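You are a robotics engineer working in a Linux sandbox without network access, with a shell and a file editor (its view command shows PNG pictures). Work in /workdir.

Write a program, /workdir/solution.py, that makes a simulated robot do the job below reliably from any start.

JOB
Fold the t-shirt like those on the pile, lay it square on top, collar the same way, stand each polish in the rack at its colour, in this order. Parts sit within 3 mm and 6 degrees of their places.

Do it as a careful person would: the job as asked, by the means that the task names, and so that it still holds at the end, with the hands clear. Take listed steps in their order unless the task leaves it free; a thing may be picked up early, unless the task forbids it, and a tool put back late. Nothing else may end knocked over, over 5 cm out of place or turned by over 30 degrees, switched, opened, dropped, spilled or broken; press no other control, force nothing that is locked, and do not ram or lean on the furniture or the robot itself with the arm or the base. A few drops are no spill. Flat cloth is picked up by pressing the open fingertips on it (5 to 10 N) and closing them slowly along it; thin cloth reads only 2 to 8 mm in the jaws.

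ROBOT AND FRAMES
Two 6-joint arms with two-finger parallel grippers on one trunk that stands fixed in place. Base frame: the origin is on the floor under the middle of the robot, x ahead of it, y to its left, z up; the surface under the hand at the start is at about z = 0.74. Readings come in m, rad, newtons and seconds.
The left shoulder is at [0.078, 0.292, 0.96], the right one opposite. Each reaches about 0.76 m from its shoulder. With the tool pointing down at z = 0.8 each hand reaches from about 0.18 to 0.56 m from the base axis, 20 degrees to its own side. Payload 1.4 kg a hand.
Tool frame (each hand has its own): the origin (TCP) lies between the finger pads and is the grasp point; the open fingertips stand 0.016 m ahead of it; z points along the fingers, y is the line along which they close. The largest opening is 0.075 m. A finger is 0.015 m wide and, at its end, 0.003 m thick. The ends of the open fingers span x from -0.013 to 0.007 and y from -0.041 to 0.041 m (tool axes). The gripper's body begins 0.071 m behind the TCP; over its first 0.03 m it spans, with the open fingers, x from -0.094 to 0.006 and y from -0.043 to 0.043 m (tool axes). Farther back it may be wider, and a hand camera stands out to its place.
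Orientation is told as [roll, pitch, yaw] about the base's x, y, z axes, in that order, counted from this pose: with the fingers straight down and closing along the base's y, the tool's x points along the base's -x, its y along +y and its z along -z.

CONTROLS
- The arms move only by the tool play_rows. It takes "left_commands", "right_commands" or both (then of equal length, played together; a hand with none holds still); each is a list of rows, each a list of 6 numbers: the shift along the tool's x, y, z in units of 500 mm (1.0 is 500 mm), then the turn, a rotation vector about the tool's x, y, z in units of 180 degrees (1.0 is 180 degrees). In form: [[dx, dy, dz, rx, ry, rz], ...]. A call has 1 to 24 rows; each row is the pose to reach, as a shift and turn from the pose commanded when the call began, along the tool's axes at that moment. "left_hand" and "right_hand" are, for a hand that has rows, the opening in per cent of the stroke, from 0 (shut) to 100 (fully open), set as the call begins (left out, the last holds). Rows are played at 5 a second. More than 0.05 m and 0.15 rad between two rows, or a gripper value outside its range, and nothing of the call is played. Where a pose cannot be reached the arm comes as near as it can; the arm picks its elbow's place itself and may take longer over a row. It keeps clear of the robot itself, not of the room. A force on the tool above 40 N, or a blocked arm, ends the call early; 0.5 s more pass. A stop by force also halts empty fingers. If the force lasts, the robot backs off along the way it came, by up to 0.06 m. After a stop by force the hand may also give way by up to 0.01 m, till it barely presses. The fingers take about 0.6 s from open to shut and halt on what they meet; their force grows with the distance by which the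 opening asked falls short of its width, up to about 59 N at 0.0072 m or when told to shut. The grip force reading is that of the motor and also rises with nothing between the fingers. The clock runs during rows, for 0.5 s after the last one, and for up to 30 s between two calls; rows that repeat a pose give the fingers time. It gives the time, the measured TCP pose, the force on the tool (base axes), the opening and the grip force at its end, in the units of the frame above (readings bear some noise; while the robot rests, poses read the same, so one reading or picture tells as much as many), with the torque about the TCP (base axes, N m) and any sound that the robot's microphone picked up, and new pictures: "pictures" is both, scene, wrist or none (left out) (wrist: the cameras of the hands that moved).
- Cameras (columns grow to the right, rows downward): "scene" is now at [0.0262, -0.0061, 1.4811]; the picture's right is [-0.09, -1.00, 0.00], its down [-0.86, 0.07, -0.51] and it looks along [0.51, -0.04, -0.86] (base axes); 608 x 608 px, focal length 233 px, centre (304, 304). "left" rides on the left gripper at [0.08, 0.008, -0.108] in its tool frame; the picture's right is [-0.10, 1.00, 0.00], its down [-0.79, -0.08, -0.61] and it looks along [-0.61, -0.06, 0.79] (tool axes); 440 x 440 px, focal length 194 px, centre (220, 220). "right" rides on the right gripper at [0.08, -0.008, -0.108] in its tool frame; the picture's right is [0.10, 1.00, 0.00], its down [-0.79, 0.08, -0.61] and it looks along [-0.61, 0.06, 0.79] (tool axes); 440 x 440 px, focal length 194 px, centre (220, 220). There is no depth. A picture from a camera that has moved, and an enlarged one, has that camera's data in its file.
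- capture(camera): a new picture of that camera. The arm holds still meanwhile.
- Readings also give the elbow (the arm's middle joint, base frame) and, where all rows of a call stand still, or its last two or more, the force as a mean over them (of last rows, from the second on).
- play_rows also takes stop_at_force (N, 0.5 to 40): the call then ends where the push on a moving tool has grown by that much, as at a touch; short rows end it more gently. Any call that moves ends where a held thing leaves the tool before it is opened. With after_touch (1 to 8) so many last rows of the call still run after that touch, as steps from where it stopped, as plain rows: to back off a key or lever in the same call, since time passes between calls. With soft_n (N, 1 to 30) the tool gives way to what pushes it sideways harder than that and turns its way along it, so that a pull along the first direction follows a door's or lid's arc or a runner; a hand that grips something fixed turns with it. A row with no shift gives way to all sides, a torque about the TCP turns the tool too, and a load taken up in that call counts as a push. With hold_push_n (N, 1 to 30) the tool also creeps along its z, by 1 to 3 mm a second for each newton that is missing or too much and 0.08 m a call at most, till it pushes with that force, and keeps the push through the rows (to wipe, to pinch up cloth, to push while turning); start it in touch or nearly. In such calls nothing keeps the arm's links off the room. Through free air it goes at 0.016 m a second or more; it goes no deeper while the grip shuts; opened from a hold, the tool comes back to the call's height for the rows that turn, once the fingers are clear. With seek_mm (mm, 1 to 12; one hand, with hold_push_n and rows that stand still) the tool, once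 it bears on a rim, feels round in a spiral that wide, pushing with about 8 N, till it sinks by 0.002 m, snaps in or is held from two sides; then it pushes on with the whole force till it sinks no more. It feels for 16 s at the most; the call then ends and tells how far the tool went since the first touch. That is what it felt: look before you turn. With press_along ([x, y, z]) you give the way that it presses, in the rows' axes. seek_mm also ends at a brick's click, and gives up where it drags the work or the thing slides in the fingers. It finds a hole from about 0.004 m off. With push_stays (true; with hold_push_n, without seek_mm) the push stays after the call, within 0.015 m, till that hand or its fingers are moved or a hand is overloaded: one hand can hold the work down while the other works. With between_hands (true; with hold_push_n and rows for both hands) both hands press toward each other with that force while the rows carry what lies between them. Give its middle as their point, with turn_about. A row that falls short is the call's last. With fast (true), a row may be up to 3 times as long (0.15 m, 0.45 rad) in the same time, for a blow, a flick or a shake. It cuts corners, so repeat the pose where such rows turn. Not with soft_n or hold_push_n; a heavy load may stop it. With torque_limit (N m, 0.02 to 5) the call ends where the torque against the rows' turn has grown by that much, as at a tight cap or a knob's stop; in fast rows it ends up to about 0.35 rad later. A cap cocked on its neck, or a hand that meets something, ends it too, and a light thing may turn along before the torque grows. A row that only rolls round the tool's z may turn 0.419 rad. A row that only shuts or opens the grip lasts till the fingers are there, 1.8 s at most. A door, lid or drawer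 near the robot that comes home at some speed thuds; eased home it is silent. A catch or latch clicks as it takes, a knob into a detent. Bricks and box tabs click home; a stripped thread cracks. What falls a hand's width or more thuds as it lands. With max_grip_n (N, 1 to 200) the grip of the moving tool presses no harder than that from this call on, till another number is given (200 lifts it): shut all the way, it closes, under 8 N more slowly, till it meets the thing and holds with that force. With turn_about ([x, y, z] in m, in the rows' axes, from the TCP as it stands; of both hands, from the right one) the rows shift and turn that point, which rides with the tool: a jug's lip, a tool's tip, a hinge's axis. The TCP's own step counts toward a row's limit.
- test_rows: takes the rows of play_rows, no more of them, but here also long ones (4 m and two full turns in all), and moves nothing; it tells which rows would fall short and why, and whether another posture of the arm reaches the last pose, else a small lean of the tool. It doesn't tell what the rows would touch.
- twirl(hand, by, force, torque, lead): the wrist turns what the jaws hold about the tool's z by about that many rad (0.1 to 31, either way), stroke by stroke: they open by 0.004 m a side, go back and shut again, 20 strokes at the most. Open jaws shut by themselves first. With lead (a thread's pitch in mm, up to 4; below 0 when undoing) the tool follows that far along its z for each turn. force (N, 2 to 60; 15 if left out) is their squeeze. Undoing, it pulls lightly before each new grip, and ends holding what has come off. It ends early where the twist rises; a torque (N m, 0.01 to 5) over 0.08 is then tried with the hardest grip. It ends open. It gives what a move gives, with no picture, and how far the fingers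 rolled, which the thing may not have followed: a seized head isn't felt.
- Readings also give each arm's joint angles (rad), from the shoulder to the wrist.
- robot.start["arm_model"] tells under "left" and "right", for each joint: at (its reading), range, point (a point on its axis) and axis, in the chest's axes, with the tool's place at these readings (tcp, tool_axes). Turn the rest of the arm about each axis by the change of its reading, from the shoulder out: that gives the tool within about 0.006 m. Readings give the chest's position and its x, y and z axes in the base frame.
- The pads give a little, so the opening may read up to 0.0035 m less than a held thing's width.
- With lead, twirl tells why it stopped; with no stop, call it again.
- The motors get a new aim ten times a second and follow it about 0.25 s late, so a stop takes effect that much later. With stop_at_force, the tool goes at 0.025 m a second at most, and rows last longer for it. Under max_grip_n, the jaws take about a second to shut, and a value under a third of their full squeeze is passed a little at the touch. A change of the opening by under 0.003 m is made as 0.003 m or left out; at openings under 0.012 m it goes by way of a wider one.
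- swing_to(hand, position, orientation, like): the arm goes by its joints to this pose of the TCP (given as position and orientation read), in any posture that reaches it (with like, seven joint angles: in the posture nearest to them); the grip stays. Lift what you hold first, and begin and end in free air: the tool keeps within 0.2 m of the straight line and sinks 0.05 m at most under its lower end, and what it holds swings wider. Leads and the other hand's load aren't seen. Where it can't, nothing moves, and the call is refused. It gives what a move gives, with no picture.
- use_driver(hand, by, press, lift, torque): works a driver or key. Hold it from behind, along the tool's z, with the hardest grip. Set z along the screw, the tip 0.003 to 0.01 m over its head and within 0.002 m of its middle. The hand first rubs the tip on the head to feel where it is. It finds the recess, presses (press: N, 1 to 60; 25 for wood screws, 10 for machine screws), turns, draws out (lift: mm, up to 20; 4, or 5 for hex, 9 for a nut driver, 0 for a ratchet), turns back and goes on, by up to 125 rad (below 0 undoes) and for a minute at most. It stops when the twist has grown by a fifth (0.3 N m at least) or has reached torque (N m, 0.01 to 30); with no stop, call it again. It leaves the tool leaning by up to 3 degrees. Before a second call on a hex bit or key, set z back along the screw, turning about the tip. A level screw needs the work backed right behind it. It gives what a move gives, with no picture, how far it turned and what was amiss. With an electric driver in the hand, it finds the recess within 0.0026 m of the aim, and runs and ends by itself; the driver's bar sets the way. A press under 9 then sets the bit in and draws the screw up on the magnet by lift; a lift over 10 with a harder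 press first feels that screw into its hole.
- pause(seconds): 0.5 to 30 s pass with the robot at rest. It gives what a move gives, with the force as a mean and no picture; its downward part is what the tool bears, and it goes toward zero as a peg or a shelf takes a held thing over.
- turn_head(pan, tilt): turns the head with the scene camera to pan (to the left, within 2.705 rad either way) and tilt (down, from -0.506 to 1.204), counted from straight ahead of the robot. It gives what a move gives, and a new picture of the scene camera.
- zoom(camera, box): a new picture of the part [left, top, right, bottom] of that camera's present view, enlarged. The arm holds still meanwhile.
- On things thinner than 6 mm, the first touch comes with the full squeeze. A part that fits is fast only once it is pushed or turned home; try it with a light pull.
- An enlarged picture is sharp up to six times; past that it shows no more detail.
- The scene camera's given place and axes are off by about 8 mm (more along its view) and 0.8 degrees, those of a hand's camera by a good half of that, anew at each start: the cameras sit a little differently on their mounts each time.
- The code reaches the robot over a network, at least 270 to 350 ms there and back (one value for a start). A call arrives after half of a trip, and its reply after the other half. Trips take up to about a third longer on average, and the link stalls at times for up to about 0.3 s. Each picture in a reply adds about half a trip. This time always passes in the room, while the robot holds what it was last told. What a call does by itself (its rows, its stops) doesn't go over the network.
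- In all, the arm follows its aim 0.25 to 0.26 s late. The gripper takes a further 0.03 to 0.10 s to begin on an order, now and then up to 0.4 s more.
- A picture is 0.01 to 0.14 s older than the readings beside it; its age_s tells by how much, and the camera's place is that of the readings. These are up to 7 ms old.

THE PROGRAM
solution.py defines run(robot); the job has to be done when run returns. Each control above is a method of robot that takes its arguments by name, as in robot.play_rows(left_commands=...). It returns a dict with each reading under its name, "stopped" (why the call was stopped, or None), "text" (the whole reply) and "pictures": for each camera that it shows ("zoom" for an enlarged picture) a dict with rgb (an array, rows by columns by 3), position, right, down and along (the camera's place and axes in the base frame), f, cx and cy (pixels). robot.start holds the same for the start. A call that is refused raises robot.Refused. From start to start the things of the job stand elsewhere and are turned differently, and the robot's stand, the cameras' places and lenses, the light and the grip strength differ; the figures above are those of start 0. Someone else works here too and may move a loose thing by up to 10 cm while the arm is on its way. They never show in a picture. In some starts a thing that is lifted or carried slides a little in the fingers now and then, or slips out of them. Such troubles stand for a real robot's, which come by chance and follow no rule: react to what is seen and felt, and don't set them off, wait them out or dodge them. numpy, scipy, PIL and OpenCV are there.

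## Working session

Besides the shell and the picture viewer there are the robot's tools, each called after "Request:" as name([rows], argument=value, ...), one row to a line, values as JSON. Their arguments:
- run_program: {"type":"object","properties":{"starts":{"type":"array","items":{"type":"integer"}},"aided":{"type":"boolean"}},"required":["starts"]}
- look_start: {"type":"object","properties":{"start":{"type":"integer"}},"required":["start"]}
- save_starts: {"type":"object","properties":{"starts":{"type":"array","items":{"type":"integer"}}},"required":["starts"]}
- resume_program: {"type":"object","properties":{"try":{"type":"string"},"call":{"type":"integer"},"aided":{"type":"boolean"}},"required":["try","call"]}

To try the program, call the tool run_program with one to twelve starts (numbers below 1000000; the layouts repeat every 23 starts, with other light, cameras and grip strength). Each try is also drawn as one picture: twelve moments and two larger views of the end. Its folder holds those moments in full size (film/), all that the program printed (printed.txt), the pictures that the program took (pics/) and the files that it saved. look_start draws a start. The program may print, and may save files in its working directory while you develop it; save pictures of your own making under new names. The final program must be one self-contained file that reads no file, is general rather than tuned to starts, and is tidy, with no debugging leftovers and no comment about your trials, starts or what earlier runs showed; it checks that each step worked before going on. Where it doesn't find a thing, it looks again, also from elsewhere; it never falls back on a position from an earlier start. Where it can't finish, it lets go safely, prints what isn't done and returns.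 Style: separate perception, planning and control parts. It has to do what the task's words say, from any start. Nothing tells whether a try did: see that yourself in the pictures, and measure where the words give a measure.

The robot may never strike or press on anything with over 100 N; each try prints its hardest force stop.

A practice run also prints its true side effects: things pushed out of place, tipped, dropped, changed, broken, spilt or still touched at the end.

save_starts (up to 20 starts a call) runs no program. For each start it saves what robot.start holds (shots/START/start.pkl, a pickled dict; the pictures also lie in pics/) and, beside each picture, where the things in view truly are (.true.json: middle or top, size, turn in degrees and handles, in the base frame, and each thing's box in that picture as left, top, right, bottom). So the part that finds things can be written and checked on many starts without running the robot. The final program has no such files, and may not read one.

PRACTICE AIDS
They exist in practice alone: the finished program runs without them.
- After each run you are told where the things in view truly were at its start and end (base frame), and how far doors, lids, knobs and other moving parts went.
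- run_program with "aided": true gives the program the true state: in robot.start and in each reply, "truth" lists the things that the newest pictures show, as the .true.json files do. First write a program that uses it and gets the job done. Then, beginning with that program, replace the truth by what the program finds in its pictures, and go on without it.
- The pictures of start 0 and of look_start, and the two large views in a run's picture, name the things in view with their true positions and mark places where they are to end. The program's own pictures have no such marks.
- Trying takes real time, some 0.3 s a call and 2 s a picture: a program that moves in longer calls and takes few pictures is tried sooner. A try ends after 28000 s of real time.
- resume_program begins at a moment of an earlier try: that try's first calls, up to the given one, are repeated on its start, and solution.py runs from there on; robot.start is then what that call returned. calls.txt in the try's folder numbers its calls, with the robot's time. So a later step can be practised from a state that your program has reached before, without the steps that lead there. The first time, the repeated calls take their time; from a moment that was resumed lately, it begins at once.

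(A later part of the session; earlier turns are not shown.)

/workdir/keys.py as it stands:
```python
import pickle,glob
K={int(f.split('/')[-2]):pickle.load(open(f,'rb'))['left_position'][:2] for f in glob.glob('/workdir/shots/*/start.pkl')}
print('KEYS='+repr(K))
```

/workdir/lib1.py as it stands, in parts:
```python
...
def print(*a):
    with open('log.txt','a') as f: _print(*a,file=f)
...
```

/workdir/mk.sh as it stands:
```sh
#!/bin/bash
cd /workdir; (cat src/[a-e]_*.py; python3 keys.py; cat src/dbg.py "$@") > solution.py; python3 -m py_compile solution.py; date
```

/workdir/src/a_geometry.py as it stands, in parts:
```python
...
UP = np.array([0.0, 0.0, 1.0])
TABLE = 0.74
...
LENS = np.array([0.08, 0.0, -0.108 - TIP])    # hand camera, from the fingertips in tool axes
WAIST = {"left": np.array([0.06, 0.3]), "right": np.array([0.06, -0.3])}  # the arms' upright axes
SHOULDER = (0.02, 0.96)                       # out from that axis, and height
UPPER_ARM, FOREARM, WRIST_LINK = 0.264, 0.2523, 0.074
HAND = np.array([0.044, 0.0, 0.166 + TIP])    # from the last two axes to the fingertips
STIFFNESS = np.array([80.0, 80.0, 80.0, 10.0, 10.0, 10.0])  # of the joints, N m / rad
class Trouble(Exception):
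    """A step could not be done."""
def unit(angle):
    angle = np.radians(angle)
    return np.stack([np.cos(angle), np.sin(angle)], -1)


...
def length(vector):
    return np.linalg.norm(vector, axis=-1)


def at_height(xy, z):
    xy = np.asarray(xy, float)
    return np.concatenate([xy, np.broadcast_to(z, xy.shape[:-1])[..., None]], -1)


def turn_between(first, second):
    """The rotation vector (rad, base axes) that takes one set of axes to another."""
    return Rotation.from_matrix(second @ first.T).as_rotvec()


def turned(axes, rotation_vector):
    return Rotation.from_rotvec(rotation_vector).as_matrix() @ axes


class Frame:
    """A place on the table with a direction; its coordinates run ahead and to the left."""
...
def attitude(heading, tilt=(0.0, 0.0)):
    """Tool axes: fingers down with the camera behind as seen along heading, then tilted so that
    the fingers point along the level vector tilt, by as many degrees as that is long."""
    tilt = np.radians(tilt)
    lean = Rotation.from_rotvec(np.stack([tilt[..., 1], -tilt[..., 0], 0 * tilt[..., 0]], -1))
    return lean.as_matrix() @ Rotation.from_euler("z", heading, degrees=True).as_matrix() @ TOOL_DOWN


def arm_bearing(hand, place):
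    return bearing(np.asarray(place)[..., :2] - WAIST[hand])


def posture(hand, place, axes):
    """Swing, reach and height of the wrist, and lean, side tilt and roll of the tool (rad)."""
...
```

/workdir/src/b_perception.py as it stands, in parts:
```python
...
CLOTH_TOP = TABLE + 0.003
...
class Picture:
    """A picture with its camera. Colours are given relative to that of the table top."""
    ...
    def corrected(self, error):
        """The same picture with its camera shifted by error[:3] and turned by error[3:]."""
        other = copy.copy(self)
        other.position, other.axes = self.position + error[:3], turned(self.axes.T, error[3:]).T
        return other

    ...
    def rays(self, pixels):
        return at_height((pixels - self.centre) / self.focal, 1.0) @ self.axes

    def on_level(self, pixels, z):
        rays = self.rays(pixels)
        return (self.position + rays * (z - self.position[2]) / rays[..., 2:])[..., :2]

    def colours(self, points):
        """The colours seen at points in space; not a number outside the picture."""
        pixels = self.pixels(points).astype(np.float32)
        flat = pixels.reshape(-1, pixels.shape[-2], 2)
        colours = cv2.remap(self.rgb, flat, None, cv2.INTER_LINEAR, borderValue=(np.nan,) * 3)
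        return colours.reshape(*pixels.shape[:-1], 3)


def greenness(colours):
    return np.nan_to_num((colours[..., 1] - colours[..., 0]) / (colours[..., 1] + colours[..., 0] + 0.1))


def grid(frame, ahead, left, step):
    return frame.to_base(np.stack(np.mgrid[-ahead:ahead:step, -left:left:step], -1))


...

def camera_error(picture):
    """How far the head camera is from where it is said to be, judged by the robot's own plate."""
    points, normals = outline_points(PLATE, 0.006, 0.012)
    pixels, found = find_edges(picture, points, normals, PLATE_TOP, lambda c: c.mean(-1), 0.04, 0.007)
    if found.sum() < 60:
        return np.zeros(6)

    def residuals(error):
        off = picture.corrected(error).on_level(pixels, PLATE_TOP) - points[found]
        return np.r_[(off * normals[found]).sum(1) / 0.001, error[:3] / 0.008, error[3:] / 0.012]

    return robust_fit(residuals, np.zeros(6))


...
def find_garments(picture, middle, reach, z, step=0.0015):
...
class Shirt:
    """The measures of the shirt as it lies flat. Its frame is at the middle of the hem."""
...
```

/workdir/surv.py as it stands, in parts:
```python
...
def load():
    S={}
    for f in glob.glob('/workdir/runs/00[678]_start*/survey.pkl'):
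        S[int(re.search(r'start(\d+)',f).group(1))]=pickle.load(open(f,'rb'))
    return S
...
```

```bash
cd /workdir; python3 - <<'EOF'
s=open('src/a_geometry.py').read()
i=s.index('def arm_bearing')
s=s[:i]+'''def posture(waist, place, axes):
    """Swing, reach and height of the wrist, and lean, side tilt and roll of the tool (rad)."""
    x, z = axes[..., 0], axes[..., 2]
    wrist = place - axes @ HAND - waist
    out = wrist[..., :2]
    radial = at_height(out / length(out)[..., None], 0.0)
    lean = np.arctan2((z * radial).sum(-1), -z[..., 2])
    side = np.arcsin(np.clip((z * np.cross(UP, radial)).sum(-1), -1, 1))
    unrolled = -(np.cos(lean)[..., None] * radial + np.sin(lean)[..., None] * UP)
    roll = np.arctan2(-(np.cross(unrolled, x) * z).sum(-1), (unrolled * x).sum(-1))
    return np.array([np.arctan2(out[..., 1], out[..., 0]), length(out), wrist[..., 2], lean, side, roll])


def pose_of(waist, stance):
    """The inverse of posture."""
    swing, reach, height, lean, side, roll = stance
    radial = np.array([np.cos(swing), np.sin(swing), 0.0])
    unrolled = -(np.cos(lean) * radial + np.sin(lean) * UP)
    z = np.cos(side) * (np.sin(lean) * radial - np.cos(lean) * UP) + np.sin(side) * np.cross(UP, radial)
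    x = np.cos(roll) * unrolled - np.sin(roll) * np.cross(z, unrolled)
    axes = np.stack([x, np.cross(z, x), z], 1)
    return waist + height * UP + reach * radial + axes @ HAND, axes


def arm_bend(stance):
    """Span from shoulder to forearm's end, the upper arm's slant and the wrist's pitch (rad)."""
    _, reach, height, lean, _, _ = stance
    out = reach - WRIST_LINK * np.sin(lean) - SHOULDER_OUT
    up = height + WRIST_LINK * np.cos(lean)
    span = np.hypot(out, up)
    cosine = (UPPER_ARM ** 2 + span ** 2 - FOREARM ** 2) / (2 * UPPER_ARM * span)
    slant = np.arctan2(out, up) - np.arccos(np.clip(cosine, -1, 1))
    rise = np.arctan2(up - UPPER_ARM * np.cos(slant), out - UPPER_ARM * np.sin(slant))
    return span, slant, WRIST_ZERO - lean + rise


def joint_axes(waist, pose):
    """A point and a direction for each joint's axis, from the shoulder out."""
    stance = posture(waist, *pose)
    swing, reach, height, lean, _, _ = stance
    slant = arm_bend(stance)[1]
    radial = np.array([np.cos(swing), np.sin(swing), 0.0])
    across = np.array([-radial[1], radial[0], 0.0])
    shoulder = waist + SHOULDER_OUT * radial
    elbow = shoulder + UPPER_ARM * (np.sin(slant) * radial + np.cos(slant) * UP)
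    wrist = waist + height * UP + reach * radial
    link = np.sin(lean) * radial - np.cos(lean) * UP
    return (np.array([waist, shoulder, elbow, wrist - WRIST_LINK * link, wrist, wrist]),
            np.array([UP, across, across, across, np.cross(link, across), pose[1][:, 2]]))


def bent(pose, joints, turns):
    """The pose after each of the joints has turned by so much (rad)."""
    place, axes = pose
    rotations = Rotation.from_rotvec(joints[1] * turns[:, None]).as_matrix()
    for point, rotation in zip(joints[0][::-1], rotations[::-1]):
        place, axes = point + rotation @ (place - point), rotation @ axes
    return place, axes


class Arm:
    """What an arm can reach, and how its true poses differ from those that it reads.

    error holds the six joints' offsets, a shift of the whole arm, its droop with reach, and the
    shift and turn of the camera on its mount.
    """
    ERROR_SPREAD = np.array([0.012] * 3 + [0.05] * 3 + [0.015, 0.015, 0.008, 0.012] + [0.003] * 3 + [0.005] * 3)
    USUAL_DROOP = 0.02

    def __init__(self, hand, error=np.zeros(16)):
        self.hand, self.error = hand, error
        self.waist = WAIST[hand] + error[6:9]

    def offsets(self, joints):
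        reach = length((joints[0][3] - joints[0][0])[:2])
        return self.error[:6] + self.error[9] * (reach - 0.35) * np.eye(6)[1]

    def true(self, reading):
        pose = reading[0] + self.error[6:9], reading[1]
        joints = joint_axes(self.waist, pose)
        return bent(pose, joints, self.offsets(joints))

    def reading(self, pose):
        joints = joint_axes(self.waist, pose)
        place, axes = bent(pose, joints, -self.offsets(joints))
        return place - self.error[6:9], axes

    def camera_error(self, reading, lens):
        """Shift and turn from where the hand camera is said to be to where it is."""
        place, axes = self.true(reading)
        true_lens = place + axes @ (reading[1].T @ (lens - reading[0]) + self.error[10:13])
        return np.r_[true_lens - lens, turn_between(reading[1], turned(axes, axes @ self.error[13:]))]

    def bearing(self, place):
        return bearing(np.asarray(place)[..., :2] - self.waist[:2])

    def reaches(self, place, axes, span_limit=0.5):
        stance = posture(self.waist, place, axes)
        span, _, pitch = arm_bend(stance)
        lens = place + axes @ LENS
        at_plate = (lens[..., 0] < 0.195) & (abs(lens[..., 1]) < 0.48) & (lens[..., 2] < 0.91)
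        return ((span < span_limit) & (span > 0.15) & (abs(pitch) < 1.42) & (abs(stance[4]) < 1.4)
                & (abs(stance[5]) < 2.02 - abs(self.error[5])) & (lens[..., 2] > TABLE + 0.032) & ~at_plate)

    def nearest(self, place, heading, tilt=(0.0, 0.0), span_limit=0.5):
        """The pose at a place with the reachable tilt that is nearest to the one wanted."""
        place, tilt = np.asarray(place, float), np.asarray(tilt, float)
        best = tilt
        if not self.reaches(place, attitude(heading, tilt), span_limit):
            for step, count in ((6.0, 20), (1.0, 12)):
                steps = step * np.arange(-count, count + 1)
                tilts = best + np.stack(np.meshgrid(steps, steps), -1).reshape(-1, 2)
                tilts = tilts[self.reaches(place, attitude(heading, tilts), span_limit)]
                if not len(tilts):
                    raise Trouble(f"the {self.hand} hand cannot reach {np.round(place, 2)}")
                best = tilts[length(tilts - tilt).argmin()]
        return place, attitude(heading, best)

    def pressing(self, pose, force):
        """The pose to aim at so that the soft arm, held up at pose, bears there with force (N)."""
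        points, axes = joints = joint_axes(self.waist, pose)
        return bent(pose, joints, (np.cross(pose[0] - points, force) * axes).sum(1) / STIFFNESS)

'''
s=s.replace('''WAIST = {"left": np.array([0.06, 0.3]), "right": np.array([0.06, -0.3])}  # the arms' upright axes
SHOULDER = (0.02, 0.96)                       # out from that axis, and height
UPPER_ARM, FOREARM, WRIST_LINK = 0.264, 0.2523, 0.074''','''WAIST = {"left": np.array([0.06, 0.3, 0.96]),  # on each arm's upright axis, level with its shoulder
         "right": np.array([0.06, -0.3, 0.96])}
SHOULDER_OUT, UPPER_ARM, FOREARM, WRIST_LINK, WRIST_ZERO = 0.02, 0.264, 0.2523, 0.074, 1.331''')
open('src/a_geometry.py','w').write(s)
s=open('src/b_perception.py').read()
s+='''
class Target:
    """The flat shirt as a calibration target: the distance from each place to an edge of its green."""
    STEP = 0.001

    def __init__(self, picture, shirt):
        places = grid(Frame(shirt.frame.point(shirt.length / 2), 0), 0.36, 0.36, self.STEP)
        green = greenness(picture.colours(at_height(places, CLOTH_TOP))) > 0.22
        patches, _ = ndimage.label(green)
        green = patches == np.bincount(patches[green]).argmax()
        inside, outside = ndimage.distance_transform_edt(green), ndimage.distance_transform_edt(~green)
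        self.corner = places[0, 0]
        self.distances = ndimage.gaussian_filter(np.where(green, 0.5 - inside, outside - 0.5), 1) * self.STEP

    def distance(self, xy):
        return ndimage.map_coordinates(self.distances, ((xy - self.corner) / self.STEP).T, order=1, mode="nearest")


def green_edge(picture):
    """Pixels where green cloth borders on something light, to a fraction of a pixel."""
    green = cv2.GaussianBlur(greenness(picture.rgb), (0, 0), 0.8) - 0.22
    dark = cv2.dilate((picture.rgb[..., 1] < 0.33).astype(np.uint8), np.ones((7, 7), np.uint8))
    light = cv2.dilate((picture.rgb[..., 0] > 0.6).astype(np.uint8), np.ones((7, 7), np.uint8))
    pixels = []
    for down, right in ((1, 0), (0, 1)):
        here, there = green[:-1, :-1], green[down:green.shape[0] - 1 + down, right:green.shape[1] - 1 + right]
        rows, columns = np.nonzero((here * there < 0) & (light > dark)[:-1, :-1])
        share = here[rows, columns] / (here[rows, columns] - there[rows, columns])
        pixels.append(np.c_[columns + right * share, rows + down * share])
    return np.concatenate(pixels)


def calibrated(hand, views, target):
    """The arm's errors, from pairs of its reading and its camera's picture of the target."""
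    edges = []
    for _, picture in views:
        pixels = green_edge(picture)
        pixels = pixels[picture.rays(pixels)[:, 2] < -0.3]
        edges.append(pixels[::max(1, len(pixels) // 250)])
    usual = Arm.USUAL_DROOP * np.eye(16)[9]

    def misses(error):
        arm, found = Arm(hand, error), []
        for (reading, picture), pixels in zip(views, edges):
            picture = picture.corrected(arm.camera_error(reading, picture.position))
            places = picture.on_level(pixels, CLOTH_TOP)
            found.append(target.distance(places) / (0.001 + 0.008 * length(places - picture.position[:2])))
        return np.concatenate(found)

    def residuals(error, scale):
        off = misses(error)
        return np.r_[0.25 * off / np.sqrt(1 + (off / scale) ** 2), (error - usual) / Arm.ERROR_SPREAD]

    error = usual
    for scale in (20, 8, 3, 1.2):
        error = optimize.least_squares(residuals, error, args=(scale,), x_scale=Arm.ERROR_SPREAD, max_nfev=8).x
    return Arm(hand, error), np.mean(abs(misses(error)) < 1.5)

'''
s=s.replace('def camera_error(picture)','def head_camera_error(picture)')
open('src/b_perception.py','w').write(s)
EOF
./mk.sh; cat > t7.py <<'EOF'
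import numpy as np,pickle,sys,time,sv2
from solution import *
W=pickle.load(open('wristfit.pkl','rb')); starts=[0,23,46,69,1,47]
def tcol(d):
    p=Picture(d); c=p.colours(at_height(grid(Frame((0.5,-0.1),0),0.3,0.55,0.01),TABLE)).reshape(-1,3); c=c[np.isfinite(c[:,0])]; c=c[(c[:,0]>c[:,1]*0.95)&(c[:,0]>90)]
    return np.median(c,0)
for s in starts:
    lay=s%23; tc=tcol(sv2.S[lay][0]['pictures']['scene']); z=Picture(sv2.pic(lay,1),tc)
    sh=Shirt(z,max(find_garments(z,(0.5,-0.14),(0.36,0.4),CLOTH_TOP),key=lambda g:g.area)); T=Target(z,sh)
    D=pickle.load(open(f'runs/022_start{s}/wrist.pkl','rb'))[1:]
    for h,k0 in (('left',0),('right',10)):
        tc=tcol(D[k0][1]['pictures'][h]); V=[((W[s,k0+k][1],W[s,k0+k][2]),Picture(D[k0+k][1]['pictures'][h],tc)) for k in range(10)]
        res=[]
        for use in ((0,3,5,6,8),range(10)):
            t0=time.time(); arm,sc=calibrated(h,[V[k] for k in use],T); dt=time.time()-t0
            E=np.array([arm.camera_error(V[k][0],V[k][1].position)[:3]+V[k][1].position-W[s,k0+k][5] for k in range(10)])
            A0=Arm(h); G={'left':[((0.426,0.042,0.745),-110,20*unit(-110)),((0.36,-0.25,1.17),-102,(0,0)),((0.53,-0.28,1.0),-102,(0,0)),((0.32,-0.24,0.8),-102,(0,0)),((0.66,0.28,0.8),0,(0,0))],'right':[((0.365,-0.127,0.745),70,20*unit(70)),((0.32,-0.43,1.17),70,(0,0)),((0.49,-0.46,1.0),70,(0,0)),((0.29,-0.42,0.8),70,(0,0)),((0.45,-0.66,0.75),-90,(0,0))]}[h]
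            res.append([arm.true(A0.nearest(*g))[0]-g[0] for g in G])
            if len(use)==5: print(s,h,round(sc,2),round(dt,1),'resid',(1000*length(E)).round().astype(int),np.degrees(arm.error[:6]).round(1),(1000*arm.error[6:13]).round().astype(int))
        print('     ',*[(1000*v).round().astype(int) for v in res[0]],'|diff',(1000*length(np.array(res[0])-res[1])).round().astype(int))
EOF
python3 t7.py
```

```text
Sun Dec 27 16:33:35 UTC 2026
0 left 0.72 1.0 resid [ 7  7  7 10  4  7  3  4  4  7] [ 0.4 -0.  -0.1 -5.7 -0.6 -0.3] [-28   5  -2  25   1  -1  -4]
      [-5 -8  0] [-22  -4  21] [-21   0  21] [-16 -16   6] [-4  6  6] |diff [2 1 1 2 3]
0 right 0.83 1.1 resid [2 4 5 4 5 8 8 4 3 1] [-0.7 -0.2 -0.1  2.4  0.7 -2.7] [ 5  4 -4 20 -2  4 -2]
      [ 0 -3 -3] [-4  5 -7] [-4  2 -4] [-2  5 -3] [-7  7 -3] |diff [1 2 1 2 3]
23 left 0.76 1.1 resid [ 9 10  5 13  8  4  5 12  5  8] [ 0.5 -0.1 -0.1 -5.  -1.5  0.2] [-21   4  -2  22   2   1  -3]
      [ -2 -10   1] [-16  -5  19] [-15  -1  20] [-12 -15   6] [0 4 7] |diff [1 2 2 1 2]
23 right 0.8 1.0 resid [1 5 6 5 5 4 4 6 2 1] [-0.5 -0.   0.1  2.3  0.3 -2.7] [ 7  3  4 21  1 -4 -3]
      [ 0 -4  3] [-1  4  0] [-2  3  2] [-2  5  4] [-5  9  2] |diff [3 5 3 4 2]
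46 left 0.75 1.0 resid [ 7  8  1 10  6  3  5  6  2  7] [ 0.4 -0.1 -0.1 -4.7 -1.7 -0.3] [-19   4   0  23  -1   2  -3]
      [-2 -9  3] [-16  -5  20] [-15  -1  20] [-12 -15   7] [1 3 8] |diff [2 2 2 2 2]
46 right 0.7 1.0 resid [ 8 11 12  9  9 11  8  9  8  8] [-0.5 -0.3 -0.2  2.9  0.9 -2.3] [12  1  1 19 -1 -1 -2]
      [ 4 -4  2] [ 2  5 -2] [1 3 1] [4 5 3] [1 8 3] |diff [6 5 6 7 6]
69 left 0.78 1.1 resid [ 6  8  6  9  7  3  2 45  4  7] [ 0.3  0.  -0.  -5.6 -1.1 -0.3] [-25   7  -1  25   5   6  -3]
      [-4 -7  0] [-20  -3  20] [-20   1  20] [-16 -14   5] [-2  6  6] |diff [1 1 1 2 2]
69 right 0.79 0.9 resid [ 1  4  4  3  5  7  8 11  2  2] [-0.8 -0.2 -0.3  2.8  0.4 -3.1] [ 7  7 -1 20  1 -1 -3]
      [ 2 -2  0] [-4  7 -4] [-4  4 -1] [-2  7  1] [-8 10  0] |diff [2 3 2 3 4]
1 left 0.83 1.0 resid [4 4 4 8 8 4 3 6 3 2] [ 0.2 -0.4 -0.3 -1.8  2.   4.2] [-11  -7  -4  21   0   2  -2]
      [ 6 -7  0] [-1 -3 12] [ 0 -2 12] [  4 -12   5] [-1  5  3] |diff [2 2 2 1 1]
1 right 0.83 1.0 resid [ 4  4  4  7 11  6  6  5  3  4] [-0.7 -0.1 -0.   0.4  0.6  1. ] [-1  3  2 21  2  1 -4]
      [-1  0  3] [-5  2  2] [-4  0  2] [-3  2  3] [-4  1  2] |diff [3 4 2 4 2]
47 left 0.86 1.1 resid [5 6 2 7 6 2 3 6 2 5] [ 0.3 -0.3 -0.2 -1.7  2.   4.7] [-11  -8  -1  21   0   4  -3]
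      [ 6 -7  1] [ 0 -4 13] [ 1 -2 13] [  5 -12   6] [-2  5  4] |diff [1 1 1 1 1]
47 right 0.78 1.1 resid [ 4  4  5  6 13  5  8  8  4  4] [-0.5  0.1 -0.1  0.4  0.2  1.2] [-1  3  1 23  1 -6 -1]
      [-1  0  1] [-4  2  1] [-4  0  0] [-3  1  2] [-4  1 -1] |diff [2 4 3 4 4]
```

```bash
cd /workdir; ls; cat mk.sh; wc -l src/*.py; cat src/a_geometry.py
```

```text
__pycache__
cal.pkl
cal.py
crop.py
e1.py
e2.py
e3.py
e4.py
e5.py
e6.py
f1.py
f2.py
f3.py
f4.py
f5.py
f6.py
f7.py
fake.py
grid.py
hang.py
keys.py
kin.py
lay.py
lib0.py
lib1.py
m.png
m0.png
m1.png
m_a_slid.png
m_a_strip.png
m_b_packet.png
m_b_staged.png
m_c_end.png
m_c_mid.png
m_d_nudge.png
mk.sh
mont.py
p1.py
pics
runs
shots
solution.py
src
start0
summ.py
surv.py
sv2.py
t1.py
t2.py
t3.py
t4.py
t4.txt
t5.py
t6.py
t7.py
tv.py
wristfit.pkl
x1.py
x2.py
#!/bin/bash
cd /workdir; (cat src/[a-e]_*.py; python3 keys.py; cat src/dbg.py "$@") > solution.py; python3 -m py_compile solution.py; date
  227 src/a_geometry.py
  228 src/b_perception.py
   88 src/d_control.py
   32 src/dbg.py
  575 total
"""Folds a t-shirt onto a pile of folded ones and stands nail polishes in their rack.

The left hand cannot reach the pile, and a neat fold takes two hands. So the pile is slid to
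where both hands reach, the shirt is folded onto it, and the pile is slid back to its place.

Lengths are in metres and angles in degrees unless a name says otherwise. A pose is a pair of the
fingertips' place and the tool's axes, both in the base frame.
"""
import copy

import cv2
import numpy as np
from scipy import ndimage, optimize, stats
from scipy.spatial.transform import Rotation

# ======================================================================================
# Geometry
# ======================================================================================
HANDS = ("left", "right")
UP = np.array([0.0, 0.0, 1.0])
TABLE = 0.74
TOOL_DOWN = np.diag([-1.0, 1.0, -1.0])
TIP = 0.016                                   # fingertips ahead of the TCP
LENS = np.array([0.08, 0.0, -0.108 - TIP])    # hand camera, from the fingertips in tool axes
WAIST = {"left": np.array([0.06, 0.3, 0.96]),  # on each arm's upright axis, level with its shoulder
         "right": np.array([0.06, -0.3, 0.96])}
SHOULDER_OUT, UPPER_ARM, FOREARM, WRIST_LINK, WRIST_ZERO = 0.02, 0.264, 0.2523, 0.074, 1.331
HAND = np.array([0.044, 0.0, 0.166 + TIP])    # from the last two axes to the fingertips
STIFFNESS = np.array([80.0, 80.0, 80.0, 10.0, 10.0, 10.0])  # of the joints, N m / rad


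class Trouble(Exception):
    """A step could not be done."""


def unit(angle):
    angle = np.radians(angle)
    return np.stack([np.cos(angle), np.sin(angle)], -1)


def bearing(vector):
    vector = np.asarray(vector)
    return np.degrees(np.arctan2(vector[..., 1], vector[..., 0]))


def wrap(angle):
    return (angle + 180) % 360 - 180


def length(vector):
    return np.linalg.norm(vector, axis=-1)


def at_height(xy, z):
    xy = np.asarray(xy, float)
    return np.concatenate([xy, np.broadcast_to(z, xy.shape[:-1])[..., None]], -1)


def turn_between(first, second):
    """The rotation vector (rad, base axes) that takes one set of axes to another."""
    return Rotation.from_matrix(second @ first.T).as_rotvec()


def turned(axes, rotation_vector):
    return Rotation.from_rotvec(rotation_vector).as_matrix() @ axes


class Frame:
    """A place on the table with a direction; its coordinates run ahead and to the left."""

    def __init__(self, origin, angle):
        self.origin, self.angle = np.array(origin[:2], float), float(angle)
        self.ahead, self.left = unit(angle), unit(angle + 90)

    def point(self, ahead, left=0.0):
        return self.origin + np.multiply.outer(ahead, self.ahead) + np.multiply.outer(left, self.left)

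    def to_base(self, local):
        local = np.asarray(local, float)
        return self.point(local[..., 0], local[..., 1])

    def to_local(self, xy):
        offset = np.asarray(xy)[..., :2] - self.origin
        return np.stack([offset @ self.ahead, offset @ self.left], -1)

    def moved(self, ahead=0.0, left=0.0, turn=0.0):
        return Frame(self.point(ahead, left), self.angle + turn)

    def towards(self, other, share):
        return Frame(self.origin + share * (other.origin - self.origin),
                     self.angle + share * wrap(other.angle - self.angle))

    def near(self, other, distance, angle):
        return length(self.origin - other.origin) <= distance and abs(wrap(self.angle - other.angle)) <= angle


def attitude(heading, tilt=(0.0, 0.0)):
    """Tool axes: fingers down with the camera behind as seen along heading, then tilted so that
    the fingers point along the level vector tilt, by as many degrees as that is long."""
    tilt = np.radians(tilt)
    lean = Rotation.from_rotvec(np.stack([tilt[..., 1], -tilt[..., 0], 0 * tilt[..., 0]], -1))
    return lean.as_matrix() @ Rotation.from_euler("z", heading, degrees=True).as_matrix() @ TOOL_DOWN


def posture(waist, place, axes):
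    """Swing, reach and height of the wrist, and lean, side tilt and roll of the tool (rad)."""
    x, z = axes[..., 0], axes[..., 2]
    wrist = place - axes @ HAND - waist
    out = wrist[..., :2]
    radial = at_height(out / length(out)[..., None], 0.0)
    lean = np.arctan2((z * radial).sum(-1), -z[..., 2])
    side = np.arcsin(np.clip((z * np.cross(UP, radial)).sum(-1), -1, 1))
    unrolled = -(np.cos(lean)[..., None] * radial + np.sin(lean)[..., None] * UP)
    roll = np.arctan2(-(np.cross(unrolled, x) * z).sum(-1), (unrolled * x).sum(-1))
    return np.array([np.arctan2(out[..., 1], out[..., 0]), length(out), wrist[..., 2], lean, side, roll])


def pose_of(waist, stance):
    """The inverse of posture."""
    swing, reach, height, lean, side, roll = stance
    radial = np.array([np.cos(swing), np.sin(swing), 0.0])
    unrolled = -(np.cos(lean) * radial + np.sin(lean) * UP)
    z = np.cos(side) * (np.sin(lean) * radial - np.cos(lean) * UP) + np.sin(side) * np.cross(UP, radial)
    x = np.cos(roll) * unrolled - np.sin(roll) * np.cross(z, unrolled)
    axes = np.stack([x, np.cross(z, x), z], 1)
    return waist + height * UP + reach * radial + axes @ HAND, axes


def arm_bend(stance):
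    """Span from shoulder to forearm's end, the upper arm's slant and the wrist's pitch (rad)."""
    _, reach, height, lean, _, _ = stance
    out = reach - WRIST_LINK * np.sin(lean) - SHOULDER_OUT
    up = height + WRIST_LINK * np.cos(lean)
    span = np.hypot(out, up)
    cosine = (UPPER_ARM ** 2 + span ** 2 - FOREARM ** 2) / (2 * UPPER_ARM * span)
    slant = np.arctan2(out, up) - np.arccos(np.clip(cosine, -1, 1))
    rise = np.arctan2(up - UPPER_ARM * np.cos(slant), out - UPPER_ARM * np.sin(slant))
    return span, slant, WRIST_ZERO - lean + rise


def joint_axes(waist, pose):
    """A point and a direction for each joint's axis, from the shoulder out."""
    stance = posture(waist, *pose)
    swing, reach, height, lean, _, _ = stance
    slant = arm_bend(stance)[1]
    radial = np.array([np.cos(swing), np.sin(swing), 0.0])
    across = np.array([-radial[1], radial[0], 0.0])
    shoulder = waist + SHOULDER_OUT * radial
    elbow = shoulder + UPPER_ARM * (np.sin(slant) * radial + np.cos(slant) * UP)
    wrist = waist + height * UP + reach * radial
    link = np.sin(lean) * radial - np.cos(lean) * UP
    return (np.array([waist, shoulder, elbow, wrist - WRIST_LINK * link, wrist, wrist]),
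            np.array([UP, across, across, across, np.cross(link, across), pose[1][:, 2]]))


def bent(pose, joints, turns):
    """The pose after each of the joints has turned by so much (rad)."""
    place, axes = pose
    rotations = Rotation.from_rotvec(joints[1] * turns[:, None]).as_matrix()
    for point, rotation in zip(joints[0][::-1], rotations[::-1]):
        place, axes = point + rotation @ (place - point), rotation @ axes
    return place, axes


class Arm:
    """What an arm can reach, and how its true poses differ from those that it reads.

    error holds the six joints' offsets, a shift of the whole arm, its droop with reach, and the
    shift and turn of the camera on its mount.
    """
    ERROR_SPREAD = np.array([0.012] * 3 + [0.05] * 3 + [0.015, 0.015, 0.008, 0.012] + [0.003] * 3 + [0.005] * 3)
    USUAL_DROOP = 0.02

    def __init__(self, hand, error=np.zeros(16)):
        self.hand, self.error = hand, error
        self.waist = WAIST[hand] + error[6:9]

    def offsets(self, joints):
        reach = length((joints[0][3] - joints[0][0])[:2])
        return self.error[:6] + self.error[9] * (reach - 0.35) * np.eye(6)[1]

    def true(self, reading):
        pose = reading[0] + self.error[6:9], reading[1]
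        joints = joint_axes(self.waist, pose)
        return bent(pose, joints, self.offsets(joints))

    def reading(self, pose):
        joints = joint_axes(self.waist, pose)
        place, axes = bent(pose, joints, -self.offsets(joints))
        return place - self.error[6:9], axes

    def camera_error(self, reading, lens):
        """Shift and turn from where the hand camera is said to be to where it is."""
        place, axes = self.true(reading)
        true_lens = place + axes @ (reading[1].T @ (lens - reading[0]) + self.error[10:13])
        return np.r_[true_lens - lens, turn_between(reading[1], turned(axes, axes @ self.error[13:]))]

    def bearing(self, place):
        return bearing(np.asarray(place)[..., :2] - self.waist[:2])

    def reaches(self, place, axes, span_limit=0.5):
        stance = posture(self.waist, place, axes)
        span, _, pitch = arm_bend(stance)
        lens = place + axes @ LENS
        at_plate = (lens[..., 0] < 0.195) & (abs(lens[..., 1]) < 0.48) & (lens[..., 2] < 0.91)
        return ((span < span_limit) & (span > 0.15) & (abs(pitch) < 1.42) & (abs(stance[4]) < 1.4)
                & (abs(stance[5]) < 2.02 - abs(self.error[5])) & (lens[..., 2] > TABLE + 0.032) & ~at_plate)

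    def nearest(self, place, heading, tilt=(0.0, 0.0), span_limit=0.5):
        """The pose at a place with the reachable tilt that is nearest to the one wanted."""
        place, tilt = np.asarray(place, float), np.asarray(tilt, float)
        best = tilt
        if not self.reaches(place, attitude(heading, tilt), span_limit):
            for step, count in ((6.0, 20), (1.0, 12)):
                steps = step * np.arange(-count, count + 1)
                tilts = best + np.stack(np.meshgrid(steps, steps), -1).reshape(-1, 2)
                tilts = tilts[self.reaches(place, attitude(heading, tilts), span_limit)]
                if not len(tilts):
                    raise Trouble(f"the {self.hand} hand cannot reach {np.round(place, 2)}")
                best = tilts[length(tilts - tilt).argmin()]
        return place, attitude(heading, best)

    def pressing(self, pose, force):
        """The pose to aim at so that the soft arm, held up at pose, bears there with force (N)."""
        points, axes = joints = joint_axes(self.waist, pose)
        return bent(pose, joints, (np.cross(pose[0] - points, force) * axes).sum(1) / STIFFNESS)
```

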